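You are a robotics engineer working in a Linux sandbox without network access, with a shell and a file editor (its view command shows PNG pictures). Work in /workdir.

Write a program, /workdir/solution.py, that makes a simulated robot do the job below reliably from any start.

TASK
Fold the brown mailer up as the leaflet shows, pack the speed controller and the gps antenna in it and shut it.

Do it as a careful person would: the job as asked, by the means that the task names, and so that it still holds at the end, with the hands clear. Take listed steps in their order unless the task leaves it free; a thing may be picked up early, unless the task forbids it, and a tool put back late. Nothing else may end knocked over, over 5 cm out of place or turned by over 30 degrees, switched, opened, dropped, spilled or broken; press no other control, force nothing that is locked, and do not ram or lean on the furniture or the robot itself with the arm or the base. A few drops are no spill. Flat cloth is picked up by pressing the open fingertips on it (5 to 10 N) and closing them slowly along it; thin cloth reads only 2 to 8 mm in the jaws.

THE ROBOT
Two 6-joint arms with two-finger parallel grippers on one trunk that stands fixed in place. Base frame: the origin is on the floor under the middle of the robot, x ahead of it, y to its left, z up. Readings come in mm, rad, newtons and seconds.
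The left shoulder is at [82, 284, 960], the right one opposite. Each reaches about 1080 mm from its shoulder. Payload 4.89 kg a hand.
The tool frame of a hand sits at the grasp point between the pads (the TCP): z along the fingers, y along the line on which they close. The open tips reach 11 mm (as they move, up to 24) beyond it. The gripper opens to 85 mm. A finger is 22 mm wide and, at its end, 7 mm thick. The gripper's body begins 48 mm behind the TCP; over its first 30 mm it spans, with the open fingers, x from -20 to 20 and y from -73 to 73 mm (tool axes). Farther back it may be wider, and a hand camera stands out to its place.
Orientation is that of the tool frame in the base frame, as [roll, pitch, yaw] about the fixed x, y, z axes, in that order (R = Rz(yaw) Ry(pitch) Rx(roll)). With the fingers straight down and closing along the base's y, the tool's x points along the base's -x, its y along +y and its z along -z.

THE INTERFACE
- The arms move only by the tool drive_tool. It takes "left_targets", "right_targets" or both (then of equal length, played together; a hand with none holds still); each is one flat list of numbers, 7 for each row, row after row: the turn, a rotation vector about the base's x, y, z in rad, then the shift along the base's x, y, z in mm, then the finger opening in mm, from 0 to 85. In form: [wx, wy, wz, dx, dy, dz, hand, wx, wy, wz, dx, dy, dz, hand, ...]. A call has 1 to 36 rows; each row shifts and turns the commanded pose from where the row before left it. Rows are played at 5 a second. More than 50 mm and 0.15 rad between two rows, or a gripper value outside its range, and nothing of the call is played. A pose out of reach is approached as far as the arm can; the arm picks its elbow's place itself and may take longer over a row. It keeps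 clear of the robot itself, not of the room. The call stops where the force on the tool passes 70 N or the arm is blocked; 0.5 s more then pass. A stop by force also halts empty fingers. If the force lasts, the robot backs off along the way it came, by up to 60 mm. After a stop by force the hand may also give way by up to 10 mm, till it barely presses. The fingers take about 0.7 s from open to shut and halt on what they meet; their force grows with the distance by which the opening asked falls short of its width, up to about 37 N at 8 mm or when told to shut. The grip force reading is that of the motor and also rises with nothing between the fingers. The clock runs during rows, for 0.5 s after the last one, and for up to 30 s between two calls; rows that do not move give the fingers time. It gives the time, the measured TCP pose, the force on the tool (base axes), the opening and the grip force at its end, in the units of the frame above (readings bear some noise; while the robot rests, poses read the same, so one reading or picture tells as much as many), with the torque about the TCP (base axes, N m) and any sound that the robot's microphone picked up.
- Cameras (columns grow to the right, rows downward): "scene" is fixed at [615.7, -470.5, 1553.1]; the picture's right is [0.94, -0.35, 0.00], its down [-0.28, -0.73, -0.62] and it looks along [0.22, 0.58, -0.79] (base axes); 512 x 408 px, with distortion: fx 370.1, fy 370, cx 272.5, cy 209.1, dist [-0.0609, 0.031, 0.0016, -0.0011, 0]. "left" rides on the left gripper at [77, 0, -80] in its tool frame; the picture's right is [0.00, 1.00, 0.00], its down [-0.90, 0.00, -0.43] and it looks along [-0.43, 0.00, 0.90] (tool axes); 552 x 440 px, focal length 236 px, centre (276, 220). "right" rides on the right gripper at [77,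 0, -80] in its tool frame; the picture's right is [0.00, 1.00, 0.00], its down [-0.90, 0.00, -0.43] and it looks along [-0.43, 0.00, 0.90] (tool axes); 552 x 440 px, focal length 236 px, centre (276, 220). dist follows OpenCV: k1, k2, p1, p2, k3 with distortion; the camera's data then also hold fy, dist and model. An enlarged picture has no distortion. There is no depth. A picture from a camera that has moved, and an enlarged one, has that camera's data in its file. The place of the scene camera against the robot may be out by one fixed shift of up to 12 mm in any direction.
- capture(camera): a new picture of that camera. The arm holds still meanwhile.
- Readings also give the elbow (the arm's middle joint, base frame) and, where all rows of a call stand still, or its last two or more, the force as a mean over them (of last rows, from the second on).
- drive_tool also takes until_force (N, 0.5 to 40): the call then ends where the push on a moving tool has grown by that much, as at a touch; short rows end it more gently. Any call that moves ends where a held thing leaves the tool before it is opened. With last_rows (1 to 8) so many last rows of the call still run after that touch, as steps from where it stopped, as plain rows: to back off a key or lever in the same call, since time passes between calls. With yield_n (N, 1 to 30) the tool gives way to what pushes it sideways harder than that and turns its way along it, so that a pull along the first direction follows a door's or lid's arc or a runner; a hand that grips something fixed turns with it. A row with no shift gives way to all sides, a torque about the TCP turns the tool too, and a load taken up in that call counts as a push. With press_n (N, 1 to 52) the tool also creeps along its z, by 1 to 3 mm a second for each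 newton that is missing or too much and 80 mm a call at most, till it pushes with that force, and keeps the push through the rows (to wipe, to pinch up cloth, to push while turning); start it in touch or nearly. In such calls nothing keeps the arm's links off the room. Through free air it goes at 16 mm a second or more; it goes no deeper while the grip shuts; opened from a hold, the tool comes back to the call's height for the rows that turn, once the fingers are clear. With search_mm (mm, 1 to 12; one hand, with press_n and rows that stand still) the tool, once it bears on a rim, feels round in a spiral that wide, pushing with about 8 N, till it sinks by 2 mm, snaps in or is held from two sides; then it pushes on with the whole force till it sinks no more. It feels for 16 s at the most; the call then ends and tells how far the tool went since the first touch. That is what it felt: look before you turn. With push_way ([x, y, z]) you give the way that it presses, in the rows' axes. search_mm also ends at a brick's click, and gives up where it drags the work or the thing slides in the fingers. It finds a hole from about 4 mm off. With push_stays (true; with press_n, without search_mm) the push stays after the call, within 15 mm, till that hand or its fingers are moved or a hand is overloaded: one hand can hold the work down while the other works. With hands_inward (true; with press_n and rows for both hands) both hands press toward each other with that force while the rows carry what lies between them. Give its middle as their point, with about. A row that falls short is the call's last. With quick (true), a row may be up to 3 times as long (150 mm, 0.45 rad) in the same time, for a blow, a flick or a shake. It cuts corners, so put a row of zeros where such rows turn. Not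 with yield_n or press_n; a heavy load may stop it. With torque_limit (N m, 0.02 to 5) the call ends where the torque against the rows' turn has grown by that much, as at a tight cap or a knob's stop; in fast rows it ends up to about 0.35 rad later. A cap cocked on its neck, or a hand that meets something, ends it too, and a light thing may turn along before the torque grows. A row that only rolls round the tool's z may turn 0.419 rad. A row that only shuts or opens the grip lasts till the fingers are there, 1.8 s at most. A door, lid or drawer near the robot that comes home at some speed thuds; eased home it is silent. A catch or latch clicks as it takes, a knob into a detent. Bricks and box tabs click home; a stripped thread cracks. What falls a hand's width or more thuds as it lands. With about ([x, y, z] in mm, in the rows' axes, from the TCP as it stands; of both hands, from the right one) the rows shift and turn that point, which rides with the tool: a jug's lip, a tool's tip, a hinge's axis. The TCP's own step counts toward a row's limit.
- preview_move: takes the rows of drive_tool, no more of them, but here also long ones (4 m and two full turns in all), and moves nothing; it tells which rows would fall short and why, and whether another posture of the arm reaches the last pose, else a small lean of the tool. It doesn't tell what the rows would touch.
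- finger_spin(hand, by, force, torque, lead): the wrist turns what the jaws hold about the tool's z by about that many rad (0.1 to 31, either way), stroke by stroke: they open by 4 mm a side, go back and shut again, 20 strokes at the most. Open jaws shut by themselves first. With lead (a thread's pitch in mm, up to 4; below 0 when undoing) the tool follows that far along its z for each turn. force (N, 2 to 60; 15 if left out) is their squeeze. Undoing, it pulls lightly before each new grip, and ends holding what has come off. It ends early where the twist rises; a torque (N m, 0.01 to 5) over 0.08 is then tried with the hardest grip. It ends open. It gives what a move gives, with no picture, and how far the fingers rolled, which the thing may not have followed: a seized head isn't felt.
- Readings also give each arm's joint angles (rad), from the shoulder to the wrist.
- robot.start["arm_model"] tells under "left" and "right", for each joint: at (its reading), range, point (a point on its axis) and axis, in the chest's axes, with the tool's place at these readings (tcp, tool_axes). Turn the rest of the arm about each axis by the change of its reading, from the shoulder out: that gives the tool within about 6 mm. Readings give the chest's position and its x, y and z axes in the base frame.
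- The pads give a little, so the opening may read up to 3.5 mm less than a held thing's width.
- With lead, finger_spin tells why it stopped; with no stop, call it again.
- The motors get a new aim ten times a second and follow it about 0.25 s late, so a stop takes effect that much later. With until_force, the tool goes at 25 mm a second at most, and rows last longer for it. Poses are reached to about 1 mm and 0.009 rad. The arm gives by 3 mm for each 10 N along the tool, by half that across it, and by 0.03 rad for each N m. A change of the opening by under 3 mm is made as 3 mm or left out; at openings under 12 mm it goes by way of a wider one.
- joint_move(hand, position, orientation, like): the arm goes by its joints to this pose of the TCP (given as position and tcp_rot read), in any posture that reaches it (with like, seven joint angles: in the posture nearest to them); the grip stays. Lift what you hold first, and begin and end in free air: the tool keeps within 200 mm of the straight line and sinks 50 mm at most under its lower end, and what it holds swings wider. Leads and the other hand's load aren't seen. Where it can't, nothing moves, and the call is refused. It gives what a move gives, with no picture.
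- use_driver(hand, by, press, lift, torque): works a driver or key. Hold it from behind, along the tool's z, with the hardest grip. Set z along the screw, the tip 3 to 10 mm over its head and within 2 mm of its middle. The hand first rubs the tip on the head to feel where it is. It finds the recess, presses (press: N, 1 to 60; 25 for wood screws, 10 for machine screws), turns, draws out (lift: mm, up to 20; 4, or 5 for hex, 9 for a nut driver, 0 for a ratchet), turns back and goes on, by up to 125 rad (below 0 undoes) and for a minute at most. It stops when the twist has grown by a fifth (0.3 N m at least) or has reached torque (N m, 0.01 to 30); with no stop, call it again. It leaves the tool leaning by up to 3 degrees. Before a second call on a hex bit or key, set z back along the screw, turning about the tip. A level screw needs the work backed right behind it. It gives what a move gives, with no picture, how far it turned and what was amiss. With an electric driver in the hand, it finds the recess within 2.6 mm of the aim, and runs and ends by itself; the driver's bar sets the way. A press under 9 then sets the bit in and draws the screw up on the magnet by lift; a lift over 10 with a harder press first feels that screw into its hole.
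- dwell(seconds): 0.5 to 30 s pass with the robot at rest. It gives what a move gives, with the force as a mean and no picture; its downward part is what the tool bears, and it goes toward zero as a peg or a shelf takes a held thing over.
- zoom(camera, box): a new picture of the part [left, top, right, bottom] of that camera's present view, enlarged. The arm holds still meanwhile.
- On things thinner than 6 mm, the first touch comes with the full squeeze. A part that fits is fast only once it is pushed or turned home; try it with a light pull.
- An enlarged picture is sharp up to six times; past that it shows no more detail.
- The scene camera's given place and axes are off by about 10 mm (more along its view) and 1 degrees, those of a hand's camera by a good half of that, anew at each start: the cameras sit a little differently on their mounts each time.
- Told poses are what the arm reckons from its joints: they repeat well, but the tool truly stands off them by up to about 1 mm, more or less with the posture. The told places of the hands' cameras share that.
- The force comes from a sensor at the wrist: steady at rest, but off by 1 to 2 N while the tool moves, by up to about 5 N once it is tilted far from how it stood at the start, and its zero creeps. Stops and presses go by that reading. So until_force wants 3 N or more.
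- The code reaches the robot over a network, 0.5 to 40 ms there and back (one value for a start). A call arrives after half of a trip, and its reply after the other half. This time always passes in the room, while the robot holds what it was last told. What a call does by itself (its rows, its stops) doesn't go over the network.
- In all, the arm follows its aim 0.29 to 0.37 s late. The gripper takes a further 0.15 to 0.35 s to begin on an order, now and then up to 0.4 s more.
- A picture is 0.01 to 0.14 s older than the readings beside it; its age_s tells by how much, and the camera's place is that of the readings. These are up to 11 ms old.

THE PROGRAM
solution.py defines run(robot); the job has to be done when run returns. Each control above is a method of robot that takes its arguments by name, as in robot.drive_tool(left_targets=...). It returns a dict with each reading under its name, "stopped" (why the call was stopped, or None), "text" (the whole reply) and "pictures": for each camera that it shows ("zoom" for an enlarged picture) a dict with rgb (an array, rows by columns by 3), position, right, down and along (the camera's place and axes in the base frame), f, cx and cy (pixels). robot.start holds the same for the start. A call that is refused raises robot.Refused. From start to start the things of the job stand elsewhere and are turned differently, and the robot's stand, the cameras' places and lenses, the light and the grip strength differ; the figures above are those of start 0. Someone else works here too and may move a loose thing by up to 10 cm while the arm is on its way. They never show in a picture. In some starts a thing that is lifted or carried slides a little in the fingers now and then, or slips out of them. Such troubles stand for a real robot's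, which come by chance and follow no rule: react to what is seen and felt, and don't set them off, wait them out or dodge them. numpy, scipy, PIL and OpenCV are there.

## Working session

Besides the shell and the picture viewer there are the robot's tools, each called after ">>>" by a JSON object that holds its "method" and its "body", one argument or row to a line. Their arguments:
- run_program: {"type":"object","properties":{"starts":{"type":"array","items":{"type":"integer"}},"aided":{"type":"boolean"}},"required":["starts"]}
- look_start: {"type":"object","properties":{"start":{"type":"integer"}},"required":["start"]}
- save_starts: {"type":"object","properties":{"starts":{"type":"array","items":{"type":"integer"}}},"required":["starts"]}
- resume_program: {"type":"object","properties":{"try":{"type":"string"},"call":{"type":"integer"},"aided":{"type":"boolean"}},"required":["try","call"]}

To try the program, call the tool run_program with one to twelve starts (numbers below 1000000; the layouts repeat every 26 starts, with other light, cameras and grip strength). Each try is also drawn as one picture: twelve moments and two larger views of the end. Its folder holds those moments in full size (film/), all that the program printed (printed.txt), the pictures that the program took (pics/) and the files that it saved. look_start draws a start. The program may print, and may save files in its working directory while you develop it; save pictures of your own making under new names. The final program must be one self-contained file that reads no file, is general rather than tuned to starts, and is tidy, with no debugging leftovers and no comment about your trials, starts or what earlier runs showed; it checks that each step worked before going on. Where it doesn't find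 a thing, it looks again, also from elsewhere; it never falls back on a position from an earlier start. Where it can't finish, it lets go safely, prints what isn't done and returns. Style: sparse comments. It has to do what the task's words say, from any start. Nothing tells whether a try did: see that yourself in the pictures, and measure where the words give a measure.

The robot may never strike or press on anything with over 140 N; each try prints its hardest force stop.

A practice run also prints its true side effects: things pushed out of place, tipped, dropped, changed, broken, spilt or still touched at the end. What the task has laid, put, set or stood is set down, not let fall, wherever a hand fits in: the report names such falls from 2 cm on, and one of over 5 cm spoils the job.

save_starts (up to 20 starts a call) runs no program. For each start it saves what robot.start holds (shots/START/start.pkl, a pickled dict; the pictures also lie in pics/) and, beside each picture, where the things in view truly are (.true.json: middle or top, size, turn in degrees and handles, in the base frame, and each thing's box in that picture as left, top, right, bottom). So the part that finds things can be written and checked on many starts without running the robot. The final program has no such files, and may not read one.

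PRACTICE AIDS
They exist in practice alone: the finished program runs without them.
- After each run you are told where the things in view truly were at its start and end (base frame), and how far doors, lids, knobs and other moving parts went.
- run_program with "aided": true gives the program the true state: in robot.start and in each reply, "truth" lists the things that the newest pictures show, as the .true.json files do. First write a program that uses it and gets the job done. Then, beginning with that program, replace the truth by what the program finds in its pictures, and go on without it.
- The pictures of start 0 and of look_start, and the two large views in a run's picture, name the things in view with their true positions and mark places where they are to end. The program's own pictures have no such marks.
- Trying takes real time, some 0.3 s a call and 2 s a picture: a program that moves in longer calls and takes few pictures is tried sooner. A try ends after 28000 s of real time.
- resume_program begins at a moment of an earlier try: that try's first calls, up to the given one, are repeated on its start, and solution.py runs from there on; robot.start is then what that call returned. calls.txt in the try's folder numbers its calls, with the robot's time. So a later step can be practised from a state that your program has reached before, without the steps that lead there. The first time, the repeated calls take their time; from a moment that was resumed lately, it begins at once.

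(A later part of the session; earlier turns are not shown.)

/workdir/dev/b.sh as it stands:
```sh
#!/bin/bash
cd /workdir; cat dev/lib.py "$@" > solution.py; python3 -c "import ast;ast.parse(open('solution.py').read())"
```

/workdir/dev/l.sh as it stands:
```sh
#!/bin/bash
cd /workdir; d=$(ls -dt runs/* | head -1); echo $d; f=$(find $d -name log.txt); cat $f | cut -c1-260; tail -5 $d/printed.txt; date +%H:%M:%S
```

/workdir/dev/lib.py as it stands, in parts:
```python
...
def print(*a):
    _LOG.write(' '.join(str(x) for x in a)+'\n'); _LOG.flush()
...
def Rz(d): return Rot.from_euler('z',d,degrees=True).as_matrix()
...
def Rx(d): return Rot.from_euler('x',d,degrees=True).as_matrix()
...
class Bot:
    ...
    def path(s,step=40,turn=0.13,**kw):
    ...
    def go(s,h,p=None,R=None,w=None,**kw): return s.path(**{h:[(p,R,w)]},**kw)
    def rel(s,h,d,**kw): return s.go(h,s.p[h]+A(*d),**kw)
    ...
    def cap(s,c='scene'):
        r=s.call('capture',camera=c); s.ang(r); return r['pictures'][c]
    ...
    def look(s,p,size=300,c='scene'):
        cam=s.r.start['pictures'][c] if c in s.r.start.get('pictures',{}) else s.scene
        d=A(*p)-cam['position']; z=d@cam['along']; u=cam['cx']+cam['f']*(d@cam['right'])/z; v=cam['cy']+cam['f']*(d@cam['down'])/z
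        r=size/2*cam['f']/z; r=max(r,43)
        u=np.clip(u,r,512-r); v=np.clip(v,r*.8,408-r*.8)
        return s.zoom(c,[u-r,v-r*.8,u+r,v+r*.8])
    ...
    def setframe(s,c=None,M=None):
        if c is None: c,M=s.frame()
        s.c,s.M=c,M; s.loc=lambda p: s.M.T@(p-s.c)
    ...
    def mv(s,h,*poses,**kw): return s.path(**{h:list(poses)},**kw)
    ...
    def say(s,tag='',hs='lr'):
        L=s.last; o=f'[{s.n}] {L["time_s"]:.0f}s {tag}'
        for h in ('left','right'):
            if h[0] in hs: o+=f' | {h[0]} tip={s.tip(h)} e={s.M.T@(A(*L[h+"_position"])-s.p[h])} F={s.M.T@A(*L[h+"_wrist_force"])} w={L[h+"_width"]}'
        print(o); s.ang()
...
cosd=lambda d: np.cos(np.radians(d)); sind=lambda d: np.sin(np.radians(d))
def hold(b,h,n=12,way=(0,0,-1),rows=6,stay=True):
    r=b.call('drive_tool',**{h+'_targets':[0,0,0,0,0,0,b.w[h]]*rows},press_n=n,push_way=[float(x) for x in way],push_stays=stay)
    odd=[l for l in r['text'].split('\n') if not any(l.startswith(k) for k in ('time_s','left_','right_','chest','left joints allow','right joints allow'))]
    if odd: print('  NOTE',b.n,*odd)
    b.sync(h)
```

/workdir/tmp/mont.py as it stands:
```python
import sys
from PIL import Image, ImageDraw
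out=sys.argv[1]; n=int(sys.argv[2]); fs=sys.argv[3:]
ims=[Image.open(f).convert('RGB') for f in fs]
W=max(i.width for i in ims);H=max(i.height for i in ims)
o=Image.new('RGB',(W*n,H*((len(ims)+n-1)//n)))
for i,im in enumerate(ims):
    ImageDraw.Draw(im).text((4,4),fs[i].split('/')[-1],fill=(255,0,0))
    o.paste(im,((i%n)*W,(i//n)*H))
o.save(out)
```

```bash
cd /workdir
cat > dev/geo.py <<'E'
import numpy as np, cv2
from scipy.spatial.transform import Rotation as Rot
A=lambda *v: np.array(v,float)
def rot(ax,d): return Rot.from_rotvec(np.radians(d)*A(*ax)).as_matrix()
PAN={'base':(None,None,None,[(-83.3,-51.5),(83.3,-51.5),(83.3,51.5),(-83.3,51.5)]),
'FW':('base',(0,-51.5),(-1,0,0),[(-80,-51.5),(-80,-109.5),(80,-109.5),(80,-51.5)]),
'BW':('base',(0,51.5),(1,0,0),[(-80,51.5),(80,51.5),(80,110.4),(-80,110.4)]),
'LID':('BW',(0,110.4),(1,0,0),[(-72,110.4),(72,110.4),(72,210.2),(-72,210.2)]),
'TF':('LID',(0,210.2),(1,0,0),[(-67,210.2),(67,210.2),(67,244),(62,255),(51,260),(-51,260),(-62,255),(-67,244)])}
for c,s in (('r',1),('l',-1)):
    m=lambda L:[(s*x,y) for x,y in L]; ax=(0,-s,0)
    ear=[(80,54.5),(122,54.5),(126,58),(126,92),(102,107),(80,108)]
    PAN[c+'fe']=('FW',(s*80,0),ax,m([(x,-y) for x,y in ear])); PAN[c+'be']=('BW',(s*80,0),ax,m(ear))
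    PAN[c+'ow']=('base',(s*83.3,0),ax,m([(83.3,-52),(142.3,-52),(142.3,52),(83.3,52)]))
    PAN[c+'wt']=(c+'ow',(s*142.3,0),ax,m([(142.3,-48),(149,-48),(149,48),(142.3,48)]))
    PAN[c+'iw']=(c+'wt',(s*149,0),ax,m([(149,-48),(204,-45),(204,45),(149,48)]))
    PAN[c+'w']=('LID',(s*72,0),ax,m([(72,111),(80,113),(97,123),(110,137),(120,153),(120,183),(72,200)]))
def frames(ang,c=A(0,0,0),M=np.eye(3)):
    F={}
    for n,(par,pv,ax,poly) in PAN.items():
        if par is None: F[n]=(M,A(*c)); continue
        R0,t0=F[par]; R=rot(ax,ang.get(n,0)); p=A(*pv,1.5)
        F[n]=(R0@R,t0+R0@(p-R@p))
    return F
def polys(ang,c=A(0,0,0),M=np.eye(3)):
    return {n:np.array([(x,y,1.5) for x,y in PAN[n][3]])@R.T+t for n,(R,t) in frames(ang,c,M).items()}
_S={}
for n,v in PAN.items():
    P=np.array(v[3],np.float32); g=np.stack(np.meshgrid(np.arange(-210,211,4.),np.arange(-112,262,4.)),-1).reshape(-1,2)
    g=g[[cv2.pointPolygonTest(P,(float(a),float(b)),False)>=0 for a,b in g]]
    e=np.vstack([np.linspace(P[i-1],P[i],int(np.linalg.norm(P[i-1]-P[i])/2)+2) for i in range(len(P))])
    g=np.vstack([g,e]); _S[n]=np.c_[g,np.full(len(g),1.5)]
def cloud(ang,c=A(0,0,0),M=np.eye(3)): return {n:_S[n]@R.T+t for n,(R,t) in frames(ang,c,M).items()}
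def tiplen(w): return 11+np.sqrt(57.5**2-(37-(85.4-w)/2)**2)-44
def hand_parts(w):
    "(name, centre, axes, half sizes) in the tool frame"
    t=tiplen(w); I=np.eye(3); out=[]
    def bar(n,a,b,hx,ht):
        a,b=A(0,*a),A(0,*b); d=b-a; L=np.linalg.norm(d); z=d/L
        out.append((n,(a+b)/2,np.c_[A(1,0,0),np.cross(z,A(1,0,0)),z],A(hx,ht,L/2+ht*.6)))
    for s,k in ((1,'+'),(-1,'-')):
        out.append(('pad'+k,A(0,s*(w/2+3.6),t-18.75),I,A(11,3.6,18.75)))
        out.append(('back'+k,A(0,s*(w/2+10.2),t-26),I,A(8,3.2,19)))
        j=(s*(w/2+7.5),t-44.5); k2=(s*(w/2+25.5),t-51)
        d=np.clip((85.4-w)/85.4,0,1); el=(s*(30.6+31.7*np.cos(np.radians(-6.8+46*d))),-83.5+31.7*np.sin(np.radians(-6.8+46*d)))
        bar('inner'+k,(s*13.2,-77.5),j,19.5,5.5); bar('foll'+k,j,k2,13.5,6); bar('coup'+k,k2,el,13.5,6); bar('drv'+k,el,(s*30.6,-83.5),10,6)
    out.append(('palm',A(0,0,-75),I,A(30,25,12))); out.append(('body',A(0,0,-100),I,A(33,42,18)))
    out.append(('cyl',A(0,0,-190),I,A(39,39,105)))
    out.append(('cam',A(84,0,-95),rot((0,1,0),-25.5),A(16,16,16))); out.append(('stalk',A(54,0,-112),rot((0,1,0),-25.5),A(24,7,7)))
    out.append(('plug',A(-48,0,-108),I,A(12,18,28)))
    return out
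def sdf_parts(P,pose):
    p,R,w=pose; Q=(P-p)@R; o={}
    for n,c,ax,h in hand_parts(w):
        q=np.abs((Q-c)@ax)
        q=np.c_[np.hypot(q[:,0],q[:,1])-h[0],q[:,2]-h[2]] if n=='cyl' else q-h
        o[n]=np.linalg.norm(np.maximum(q,0),axis=1)+np.minimum(q.max(1),0)
    return o
_C=np.array([(i,j,k) for i in (-1,1) for j in (-1,1) for k in (-1,1)],float)
_G=np.array([(i,j,k) for i in np.linspace(-1,1,5) for j in np.linspace(-1,1,5) for k in np.linspace(-1,1,7) if max(abs(i),abs(j),abs(k))==1])
def part_pts(n,c,ax,h,dense=True):
    if n=='cyl': return c+np.array([(h[0]*np.cos(a),h[0]*np.sin(a),z) for a in np.linspace(0,6.283,16,endpoint=False) for z in np.linspace(-h[2],h[2],12 if dense else 2)])
    return c+((_G if dense else _C)*h)@ax.T
def hand_pts(pose): 
    p,R,w=pose; return {q[0]:part_pts(*q)@R.T+p for q in hand_parts(w)}
def clear(pose,ang,c=A(0,0,0),M=np.eye(3),lim=4):
    out=[]
    for n,P in cloud(ang,c,M).items():
        for k,d in sdf_parts(P,pose).items():
            if d.min()-1.5<lim: out.append((round(float(d.min()-1.5),1),n,k))
    for k,P in hand_pts(pose).items():
        if P[:,2].min()-c[2]<lim: out.append((round(float(P[:,2].min()-c[2]),1),'table',k))
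    return sorted(out)
def hand_gap(a,b):
    return min((round(float(d.min()),1),n,k) for n,P in hand_pts(a).items() for k,d in sdf_parts(P,b).items())
def ik(h,p,R):
    "joint angles (q1,q2,q4,q5,q6,q7) in the start posture's branch; None if out of reach; also points"
    if h=='right':
        S=np.diag([1.,-1,1]); r=ik('left',S@p,S@R@S)
        return r and (r[0],[S@x for x in r[1]])
    B=A(60,420,960); z=R[:,2]; W=p-242*z; d=W-B; rr=np.hypot(d[0],d[1])
    psi=np.arctan2(d[1],d[0])+np.arcsin(134/rr); er=A(np.cos(psi),np.sin(psi),0); el=A(-np.sin(psi),np.cos(psi),0); ez=A(0,0,1)
    beta=np.arctan2(-z@er,-z@ez); a=er*np.cos(beta)-ez*np.sin(beta); n=-ez*np.cos(beta)-er*np.sin(beta)
    q6=np.pi/2+np.arctan2(np.cross(n,z)@a,n@z)
    V=d-100*a; x,y=V@er,V@ez; c4=(x*x+y*y-425**2-392**2)/(2*425*392)
    if c4>1: return None
    q4=np.arccos(c4); q2=np.arctan2(x,y)-np.arctan2(392*np.sin(q4),425+392*c4)
    q7=np.arctan2(np.cross(-a,R[:,0])@-z,-a@R[:,0])
    E=B+425*(np.sin(q2)*er+np.cos(q2)*ez); W1=B+x*er+y*ez
    return A(-psi,q2,q4,q2+q4-beta,q6,q7),[B-138*el,E-138*el,E-7*el,W1-7*el,W1-134*el,W]
def render(views,size=420):
    "views: list of (ang,[poses],(azimuth,elevation),label) in the mailer frame"
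    ims=[]
    for ang,poses,(az,el),label in views:
        im=np.full((size,size,3),235,np.uint8); V=rot((1,0,0),el-90)@rot((0,0,1),-az); sc=size/470
        it=[]
        for n,P in polys(ang).items():
            it+= [((P@V.T)[:,2].mean(),P@V.T,(120,165,205))]
        for i,(p,R,w) in enumerate(poses):
            for q in hand_parts(w):
                Q=(part_pts(*q,dense=False)@R.T+p)@V.T; it.append((Q[:,2].mean(),Q,((200,120,90),(90,170,90))[i%2]))
        for _,Q,col in sorted(it,key=lambda t:t[0]):
            uv=cv2.convexHull(np.c_[size/2+Q[:,0]*sc,size*.72-Q[:,1]*sc].astype(np.int32))
            o=im.copy(); cv2.fillPoly(o,[uv],col); im=cv2.addWeighted(o,.6,im,.4,0); cv2.polylines(im,[uv],True,(40,40,40),1)
        cv2.putText(im,str(label),(4,14),0,.45,(0,0,200)); ims.append(im)
    while len(ims)%4: ims.append(ims[0]*0)
    cv2.imwrite('/workdir/tmp/g.png',np.vstack([np.hstack(ims[i:i+4]) for i in range(0,len(ims),4)]))
E
cat > tmp/t.py <<'E'
import sys; sys.path.insert(0,'dev')
from geo import *
np.set_printoptions(precision=3,suppress=True)
E=lambda r:Rot.from_euler('xyz',r).as_matrix()
print(ik('left',A(620.6,374.9,979.9),E([3.142,0,3.14]))[0],[-0.161, 0.202, 1.773, 1.976, 1.571, -0.161])
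print(ik('right',A(783.8,-178.7,1032.8),E([-3.138,-.377,-3.14]))[0],[0.131, 1.112, 0.077, 0.813, 1.527, 0.12])
print(ik('right',A(537.4,-160,1052.4),E([3.14,0,3.14]))[0],[0.25, 0.106, 1.691, 1.798, 1.569, 0.25])
D=np.diag([-1.,1,-1])
render([({'FW':90,'BW':80,'rfe':90,'rbe':90,'row':90,'rwt':60,'riw':60},[(A(0,0,60),D,w)],v,'') for w in (0,85) for v in ((90,0),(30,30))])
E
python3 tmp/t.py
```

```text
[-0.16   0.203  1.772  1.975  1.57  -0.162] [-0.161, 0.202, 1.773, 1.976, 1.571, -0.161]
[0.131 1.105 0.091 0.821 1.527 0.12 ] [0.131, 1.112, 0.077, 0.813, 1.527, 0.12]
[0.249 0.105 1.693 1.798 1.569 0.251] [0.25, 0.106, 1.691, 1.798, 1.569, 0.25]
```

View /workdir/tmp/g.png

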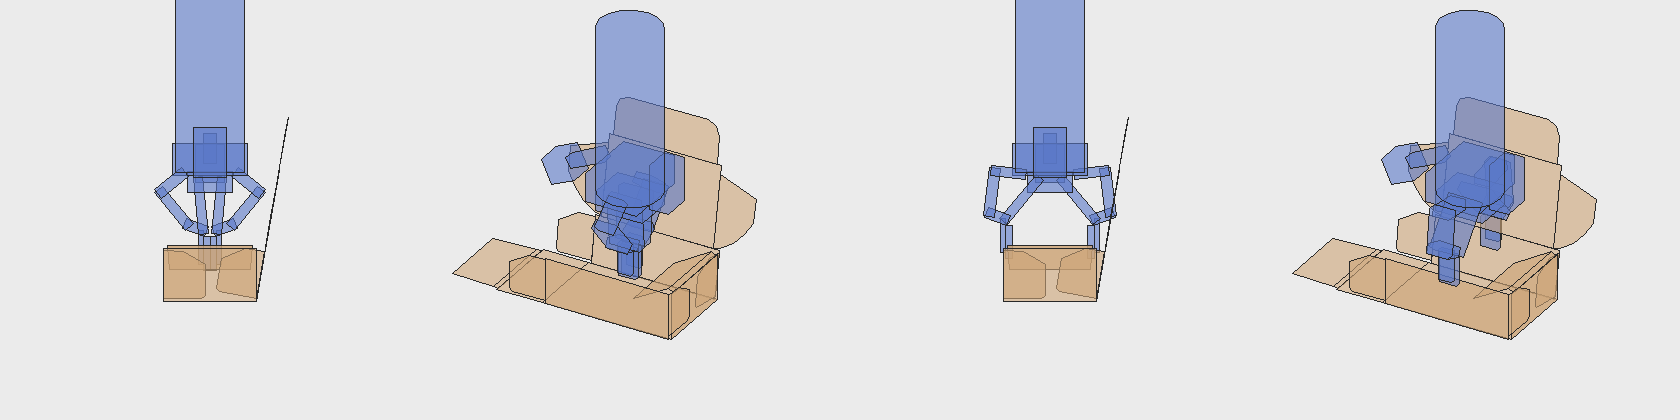

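```bash
cd /workdir; cat > dev/e6.py <<'E'
def run(robot):
    b=Bot(robot); b.scene=b.cap(); b.setframe(); E=642
    b.rel('left',(0,0,100)); b.go('left',A(600,400,950))
    def P(a,r=28,w=0,up=0,spin=90):
        return b.P((25,-51.5-r*cosd(a),1.5+r*sind(a)+up),spin,90-a,-90,w)
    b.mv('right',b.P((100,-200,120),90,45,-90,30),P(0,90,30,up=20),P(0,80,30),P(0,30,30))
    b.mv('right',P(0,28,0),P(0,28,0)); b.say('pinch','r')
    b.setframe(A(E+2,0,740),Rz(-90))
    b.mv('right',P(0,up=1),*[P(x,up=1) for x in range(5,131,5)],*[P(x,up=1) for x in range(125,69,-5)]); b.say('FW','r')
    b.mv('right',P(70,28,30,1),P(70,28,30,1),P(70,75,30,1),P(45,100,36),P(0,110,36,10)); b.say('off','r')
    b.setframe()
    b.mv('left',b.P((-40,35,100),0,25,180),b.P((-40,35,9),0,25,180)); hold(b,'left',15); b.say()
    def Q(y,z,w): return b.P((25,y,z),90,90,-90,w)
    b.mv('right',Q(-90,10,36),Q(-12,10,36),step=10); b.say('pushed')
    b.mv('right',*[Q(-12,2+8*w/36,w) for w in (30,24,18,12,6,0,0,0)]); b.say('clamped')
    b.rel('left',(0,0,100)); b.go('left',A(600,400,950)); b.look(b.c,300)
    c0=b.c; M0=b.M; p,R,w=Q(-12,2,0); p=M0.T@(p-c0); R=M0.T@R; k=A(0,51.5,1.5)
    def T(a,g=0,up=1):
        M=M0@Rz(g)@Rx(-a)
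        return (c0+M0@k+A(0,0,up)+M@(p-k),M@R,0)
    b.mv('right',*[T(a) for a in range(5,91,5)]); b.say('90','r'); b.look(b.c,400)
    b.mv('right',*[T(90,g) for g in range(-5,-76,-5)],*[T(a,-75) for a in range(95,151,5)]); b.say('150','r'); b.look(b.c,400)
    b.mv('right',T(155,-75)); b.say('155','r')
    b.mv('right',T(160,-75)); b.say('160','r')
    b.mv('right',*[T(a,-75) for a in range(155,89,-5)],*[T(90,g) for g in range(-70,1,5)],*[T(a) for a in range(85,-1,-5)]); b.say('back','r'); b.look(b.c,400)
E
dev/b.sh dev/e6.py
```

```text
(no output)
```

>>> {"method": "resume_program", "body": {
  "try": "012_start21",
  "call": 30,
  "aided": true
}}

```text
start 21: the program ran to its end; ended at 113 s after 24 calls; force stops 1, the hardest at 70 N; side effects: rp mailer is still touched; rp mailer front is still touched; picture: runs/014_start21/film.png
truly, at the start (base frame, mm): brown mailer middle [763.0, -111.0, 741.0], turned -99.0 degrees; speed controller middle [878.0, 175.0, 748.0], turned -142.0 degrees; brown mailer inside top [767.0, -112.0, 743.0], turned -99.0 degrees; gps antenna middle [714.0, -391.0, 748.0], turned 34.0 degrees
truly, at the end (base frame, mm): brown mailer middle [642.0, -4.0, 742.0], turned -90.0 degrees; speed controller middle [880.0, 178.0, 748.0], turned -141.0 degrees; brown mailer inside top [645.0, -4.0, 743.0], turned -90.0 degrees; gps antenna middle [714.0, -391.0, 748.0], turned 34.0 degrees; brown mailer front wall middle [618.0, -4.0, 750.0], turned to 162.1 degrees (shut 90.0, open 0.0); brown mailer right front ear middle [610.0, -88.0, 771.0], turned to -78.8 degrees (shut 90.0, open 0.0); brown mailer right outer wall middle [642.0, -117.0, 742.0], turned to 0.9 degrees (shut 90.0, open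 0.0); brown mailer back wall middle [705.0, -3.0, 771.0], turned to 65.6 degrees (shut 90.0, open 0.0); brown mailer left front ear middle [609.0, 80.0, 771.0], turned to -78.9 degrees (shut 90.0, open 0.0); brown mailer right back ear middle [704.0, -106.0, 769.0], turned to 0.7 degrees (shut 90.0, open 0.0); brown mailer right wall top middle [642.0, -150.0, 743.0], turned to 0.2 degrees (shut 90.0, open 0.0); brown mailer left outer wall middle [641.0, 109.0, 742.0], turned to 0.0 degrees (shut 90.0, open 0.0); brown mailer left back ear middle [703.0, 99.0, 769.0], turned to 0.2 degrees (shut 90.0, open 0.0); brown mailer lid middle [731.0, -3.0, 845.0], turned to 5.0 degrees (shut 90.0, open 0.0); brown mailer right inner wall middle [642.0, -182.0, 743.0], turned to 0.1 degrees (shut 90.0, open 0.0); brown mailer left wall top middle [641.0, 142.0, 742.0], turned to 0.0 degrees (shut 90.0, open 0.0)
truly, parts that move: brown mailer front wall turns from 90 (shut) to 0 (open) degrees: 0.2 at the start, 0 to 162.1 on the way, 162.1 at the end; brown mailer back wall turns from 90 (shut) to 0 (open) degrees: 0 at the start, 0 to 138.8 on the way, 65.6 at the end; brown mailer right outer wall turns from 90 (shut) to 0 (open) degrees: 0.1 at the start, -5.8 to 2.6 on the way, 0.9 at the end; brown mailer left outer wall turns from 90 (shut) to 0 (open) degrees: 0.1 at the start, -12.1 to 0.3 on the way, 0 at the end; brown mailer right front ear turns from 90 (shut) to 0 (open) degrees: 0 at the start, -78.9 to 0 on the way, -78.8 at the end; brown mailer left front ear turns from 90 (shut) to 0 (open) degrees: 0.2 at the start, -78.9 to 0.3 on the way, -78.9 at the end; brown mailer right back ear turns from 90 (shut) to 0 (open) degrees: 0 at the start, -9.3 to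 1 on the way, 0.7 at the end; brown mailer left back ear turns from 90 (shut) to 0 (open) degrees: 0.3 at the start, 0.2 to 0.3 on the way, 0.2 at the end
```

```bash
/workdir/dev/l.sh; cd /workdir; python3 tmp/mont.py tmp/a.png 2 $(ls -dt runs/* | head -1)/pics/*zoom.png
```

```text
runs/014_start21
      ([711.0, -52.0, 741.0], -101.0, 0)  ?
[5] 60s pinch | r tip=[ 24.6 -79.6   1.5] e=[-0.3 -0.2  0.1] F=[-2.3 -3.  -2.5] w=2.9
      ([711.0, -52.0, 742.0], -101.0, 0)  ?
[7] 70s FW | r tip=[ 25.2 -61.   29.3] e=[0.1 0.1 0.6] F=[-0.3 -0.1 -0.4] w=2.9
      ([644.0, -1.0, 742.0], -90.0, 0) FW=70 ?
  NOTE 8 right hand out of reach, approached as far as the arm can: row 15 (row 15: the arm would meet the robot's body; short by 9.0 mm and 0.087 rad)
[8] 74s off | r tip=[  25.1 -156.7   17.8] e=[0. 0. 0.] F=[-3.5 -2.1 -0.8] w=35.9
      ([644.0, 0.0, 742.0], -90.0, 0) FW=62 ?
[10] 79s  | l tip=[-39.4  32.8   3.3] e=[0. 0. 0.] F=[-2.3 -4.9 14.3] w=0.0 | r tip=[  25.1 -157.1   17.8] e=[-0.  -0.4  0. ] F=[-3.6 -2.  -1.7] w=35.9
      ([645.0, -1.0, 741.0], -90.0, 0) FW=62 ?
[11] 82s pushed | l tip=[-39.4  34.9   3.2] e=[ 0.   1.9 -0.1] F=[-0.2  2.9 13.7] w=0.0 | r tip=[ 25.4 -13.9  10.7] e=[ 0.4 -1.8  0.5] F=[-2.9 -8.7  0.3] w=36.9
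      ([652.0, -3.0, 741.0], -86.0, 0) rfe=-2 FW=136 lfe=-2 ?
[12] 85s clamped | l tip=[-39.5  35.    3.2] e=[-0.1  2.  -0.1] F=[-0.4  1.6 14.7] w=0.0 | r tip=[ 25.2 -13.7   6.4] e=[ 0.2 -2.   4.1] F=[-3.9 -9.5  9.7] w=13.3
      ([652.0, -3.0, 741.0], -86.0, 0) rfe=-71 FW=159 lfe=-71 ?
      ([652.0, -3.0, 742.0], -86.0, 0) rfe=-78 FW=161 lfe=-78 ?
[16] 94s 90 | r tip=[23.7 55.3 77.5] e=[-1.5  2.3 11.8] F=[-4.1  4.8 20.4] w=14.8
      ([699.0, -3.0, 792.0], -86.0, 81) rfe=-79 FW=162 row=3 lfe=-79 BW=81 ?
      ([699.0, -3.0, 792.0], -86.0, 81) rfe=-79 FW=162 row=3 lfe=-79 BW=81 ?
[18] 100s 150 | r tip=[57.3 40.7 46.7] e=[-2.1 -0.8 12.7] F=[ -5.6 -11.1  37.9] w=12.0
      ([699.0, -30.0, 779.0], -165.0, 150) rfe=-78 FW=161 lfe=-78 rbe=-9 low=-12 BW=139 LID=12 ?
      ([699.0, -30.0, 779.0], -165.0, 150) rfe=-78 FW=160 lfe=-78 rbe=-9 low=-12 BW=139 LID=12 ?
[20] 101s 155 | r tip=[60.1 42.  47.8] e=[-1.8 -0.4 18.8] F=[ -8.  -15.6  57.4] w=12.5
      ([699.0, -32.0, 781.0], -165.0, 153) rfe=-78 FW=161 lfe=-78 rbe=-6 low=-12 BW=137 LID=17 ?
  NOTE 21 stops so far: 1, the hardest at 70 N stopped in row 1 (right hand): the force on the tool passed its limit at 70 N (the readings are from after the stop); the commanded pose is now the measured one
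[21] 102s 160 | r tip=[61.5 43.4 49.9] e=[0. 0. 0.] F=[ 0.1 -1.7 12.3] w=12.5
      ([701.0, -33.0, 785.0], -165.0, 157) rfe=-77 FW=161 lfe=-77 rbe=-1 low=-12 BW=134 LID=23 TF=1 ?
  NOTE 22 stops so far: 1, the hardest at 70 N
  NOTE 23 stops so far: 1, the hardest at 70 N
[23] 113s back | r tip=[ 23.9 -13.7   7.6] e=[-1.1 -2.   4.1] F=[ -2.7 -10.7  23.6] w=15.1
      ([642.0, -4.0, 742.0], -90.0, 2) rfe=-79 FW=162 row=1 lfe=-79 rbe=1 BW=66 LID=5 ?
      ([642.0, -4.0, 742.0], -90.0, 2) rfe=-79 FW=162 row=1 lfe=-79 rbe=1 BW=66 LID=5 ?
14:40:34
```

View /workdir/tmp/a.png

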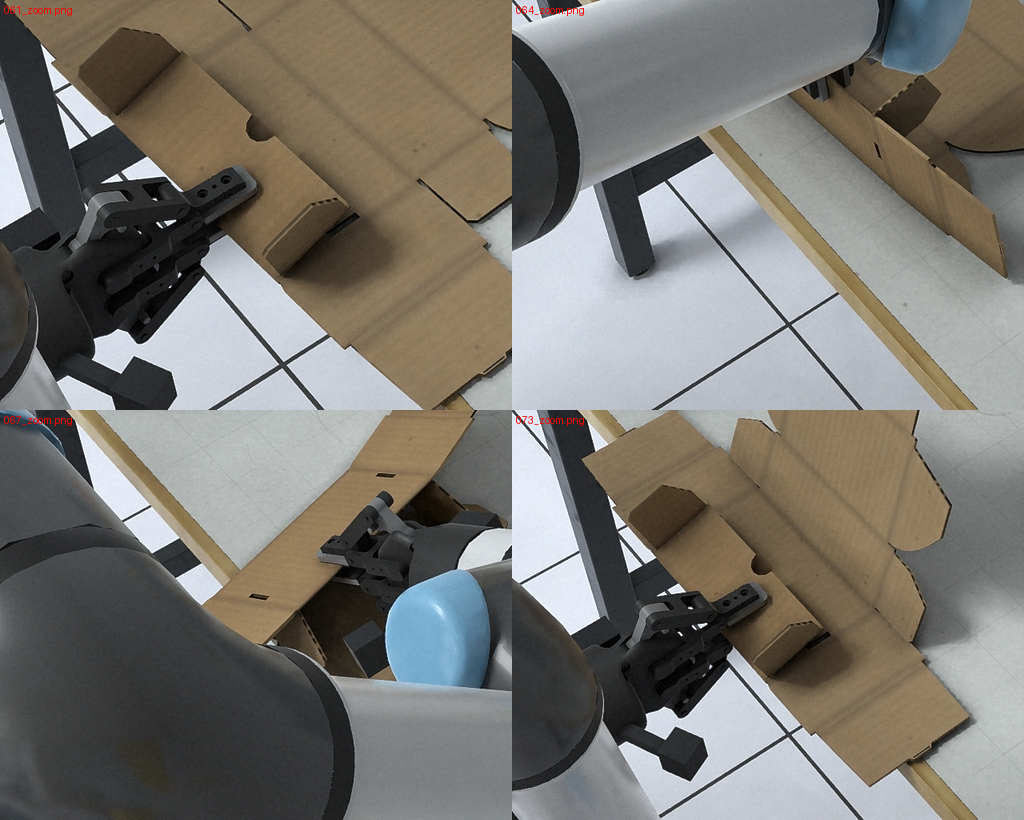

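```bash
cd /workdir; ls; cat dev/lib.py
```

```text
dev
pics
runs
shots
solution.py
start0
tmp
import numpy as np, cv2, pickle
from scipy.spatial.transform import Rotation as Rot
np.set_printoptions(precision=1, suppress=True, linewidth=200)
_LOG=open('log.txt','w')
def print(*a):
    _LOG.write(' '.join(str(x) for x in a)+'\n'); _LOG.flush()
A=lambda *v: np.array(v,float)
def Rz(d): return Rot.from_euler('z',d,degrees=True).as_matrix()
def Ry(d): return Rot.from_euler('y',d,degrees=True).as_matrix()
def Rx(d): return Rot.from_euler('x',d,degrees=True).as_matrix()
DOWN=np.diag([-1.,1,-1])
SH={'right front ear':'rfe','front wall':'FW','right outer wall':'row','right wall top':'rwt','right inner wall':'riw','left front ear':'lfe','right back ear':'rbe','left outer wall':'low','back wall':'BW','left wall top':'lwt','left inner wall':'liw','left back ear':'lbe','left lid wing':'lw','lid':'LID','right lid wing':'rw','tuck flap':'TF'}
class Bot:
    def __init__(s,robot):
        s.r=robot; s.p={}; s.R={}; s.w={}; s.n=0; s.last=robot.start; s.truth={}
        s.note(robot.start)
        for h in ('left','right'): s.sync(h); s.w[h]=min(85.,max(0.,robot.start[h+'_width']))
    def note(s,r):
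        if 'left_position' in r: s.last=r
        for t in r.get('truth',[]) or []: s.truth[t['name'].replace('brown mailer ','')]=t
    def sync(s,h):
        s.p[h]=A(*s.last[h+'_position']); s.R[h]=Rot.from_euler('xyz',s.last[h+'_tcp_rot']).as_matrix()
    def call(s,name,**k):
        r=getattr(s.r,name)(**k); s.n+=1; s.note(r); return r
    def path(s,step=40,turn=0.13,**kw):
        "left=[(p,R,w),...], right=[...]"
        way={h:kw.pop(h) for h in ('left','right') if h in kw}
        n=max(len(v) for v in way.values())
        rows={h:[] for h in way}; poses={h:[] for h in way}
        cur={h:(s.p[h],s.R[h],s.w[h]) for h in way}
        for i in range(n):
            seg={}; k=1
            for h,v in way.items():
                t=v[min(i,len(v)-1)]
                t=tuple(c if x is None else x for x,c in zip(t,cur[h]))
                d=np.asarray(t[0],float)-cur[h][0]; rv=Rot.from_matrix(t[1]@cur[h][1].T).as_rotvec()
                k=max(k,int(np.ceil(np.linalg.norm(d)/step-1e-6)),int(np.ceil(np.linalg.norm(rv)/turn-1e-6)))
                seg[h]=(d,rv,t)
            for h,(d,rv,t) in seg.items():
                for j in range(1,k+1):
                    w=cur[h][2]+(t[2]-cur[h][2])*j/k
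                    rows[h].append([*(rv/k),*(d/k),w])
                    poses[h].append((cur[h][0]+d*j/k,Rot.from_rotvec(rv*j/k).as_matrix()@cur[h][1],w))
                cur[h]=(np.asarray(t[0],float),t[1],t[2])
        N=len(next(iter(rows.values())))
        for a in range(0,N,36):
            r=s.call('drive_tool',**{h+'_targets':[float(x) for row in rows[h][a:a+36] for x in row] for h in way},**kw)
            for h in way: s.p[h],s.R[h],s.w[h]=poses[h][min(N,a+36)-1]
            odd=[l for l in r['text'].split('\n') if not any(l.startswith(k) for k in ('time_s','left_','right_','chest','left joints allow','right joints allow'))]
            odd=[l for l in odd if 'as much as was asked' not in l]
            if odd: print('  NOTE',s.n,*odd)
            if r['stopped'] or any('reach' in l or 'short' in l for l in odd):
                for h in way: s.sync(h)
                break
        return r
    def go(s,h,p=None,R=None,w=None,**kw): return s.path(**{h:[(p,R,w)]},**kw)
    def rel(s,h,d,**kw): return s.go(h,s.p[h]+A(*d),**kw)
    def grip(s,h,w): return s.go(h,w=w)
    def loc(s,p): return p
    def rep(s,tag='',hs=('left','right')):
        L=s.last; o=f'[{s.n}] t={L["time_s"]} {tag}'
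        for h in hs:
            e=Rot.from_matrix(Rot.from_euler('xyz',L[h+'_tcp_rot']).as_matrix()@s.R[h].T).as_rotvec()
            o+=f' | {h[0]} p={s.loc(A(*L[h+"_position"]))} e={A(*L[h+"_position"])-s.p[h]} {np.degrees(np.linalg.norm(e)):.1f}d F={A(*L[h+"_wrist_force"])} w={L[h+"_width"]}/{L[h+"_finger_force"]}'
        snd=[l for l in L['text'].split('\n') if 'sound' in l.lower() or 'heard' in l.lower()]
        print(o,*snd)
    def ang(s,r=None):
        r=r or s.last
        T={t['name'].replace('brown mailer ',''):t for t in r.get('truth',[]) or []}
        m=T.get('brown mailer')
        print('     ',(m['centre'],m['yaw'],m['tilt']) if m else None,' '.join(f'{SH[k]}={T[k]["now"]:.0f}' for k in SH if k in T and abs(T[k]['now'])>.5), '?'+','.join(SH[k] for k in SH if k not in T and k in s.truth and abs(s.truth[k]['now'])>2))
    def cap(s,c='scene'):
        r=s.call('capture',camera=c); s.ang(r); return r['pictures'][c]
    def zoom(s,c,box):
        r=s.call('zoom',camera=c,box=[float(b) for b in box]); s.ang(r); return r['pictures']['zoom']
    def look(s,p,size=300,c='scene'):
        cam=s.r.start['pictures'][c] if c in s.r.start.get('pictures',{}) else s.scene
        d=A(*p)-cam['position']; z=d@cam['along']; u=cam['cx']+cam['f']*(d@cam['right'])/z; v=cam['cy']+cam['f']*(d@cam['down'])/z
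        r=size/2*cam['f']/z; r=max(r,43)
        u=np.clip(u,r,512-r); v=np.clip(v,r*.8,408-r*.8)
        return s.zoom(c,[u-r,v-r*.8,u+r,v+r*.8])
    def frame(s):
        m=s.truth['brown mailer']; return A(m['centre'][0],m['centre'][1],740),Rz(m['yaw'])
    def setframe(s,c=None,M=None):
        if c is None: c,M=s.frame()
        s.c,s.M=c,M; s.loc=lambda p: s.M.T@(p-s.c)
    def P(s,tip,spin=0,lean=0,to=0,w=0,off=(0,0,0)):
        R=s.M@ori(spin,lean,to)
        return (s.c+s.M@A(*tip)-R@(A(0,0,tiplen(w))+A(*off)),R,w)
    def mv(s,h,*poses,**kw): return s.path(**{h:list(poses)},**kw)
    def tip(s,h):
        L=s.last; R=Rot.from_euler('xyz',L[h+'_tcp_rot']).as_matrix()
        return s.loc(A(*L[h+'_position'])+R[:,2]*tiplen(L[h+'_width']))
    def say(s,tag='',hs='lr'):
        L=s.last; o=f'[{s.n}] {L["time_s"]:.0f}s {tag}'
        for h in ('left','right'):
            if h[0] in hs: o+=f' | {h[0]} tip={s.tip(h)} e={s.M.T@(A(*L[h+"_position"])-s.p[h])} F={s.M.T@A(*L[h+"_wrist_force"])} w={L[h+"_width"]}'
        print(o); s.ang()
D0=np.array([[0,-1,0],[-1,0,0],[0,0,-1.]])
def ori(spin=0,lean=0,to=0):
    a=np.radians(to)
    return Rot.from_rotvec(np.radians(lean)*A(-np.sin(a),np.cos(a),0)).as_matrix()@Rz(spin)@D0
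def tiplen(w): return 11+np.sqrt(57.5**2-(37-(85.4-w)/2)**2)-44
cosd=lambda d: np.cos(np.radians(d)); sind=lambda d: np.sin(np.radians(d))
def hold(b,h,n=12,way=(0,0,-1),rows=6,stay=True):
    r=b.call('drive_tool',**{h+'_targets':[0,0,0,0,0,0,b.w[h]]*rows},press_n=n,push_way=[float(x) for x in way],push_stays=stay)
    odd=[l for l in r['text'].split('\n') if not any(l.startswith(k) for k in ('time_s','left_','right_','chest','left joints allow','right joints allow'))]
    if odd: print('  NOTE',b.n,*odd)
    b.sync(h)
```

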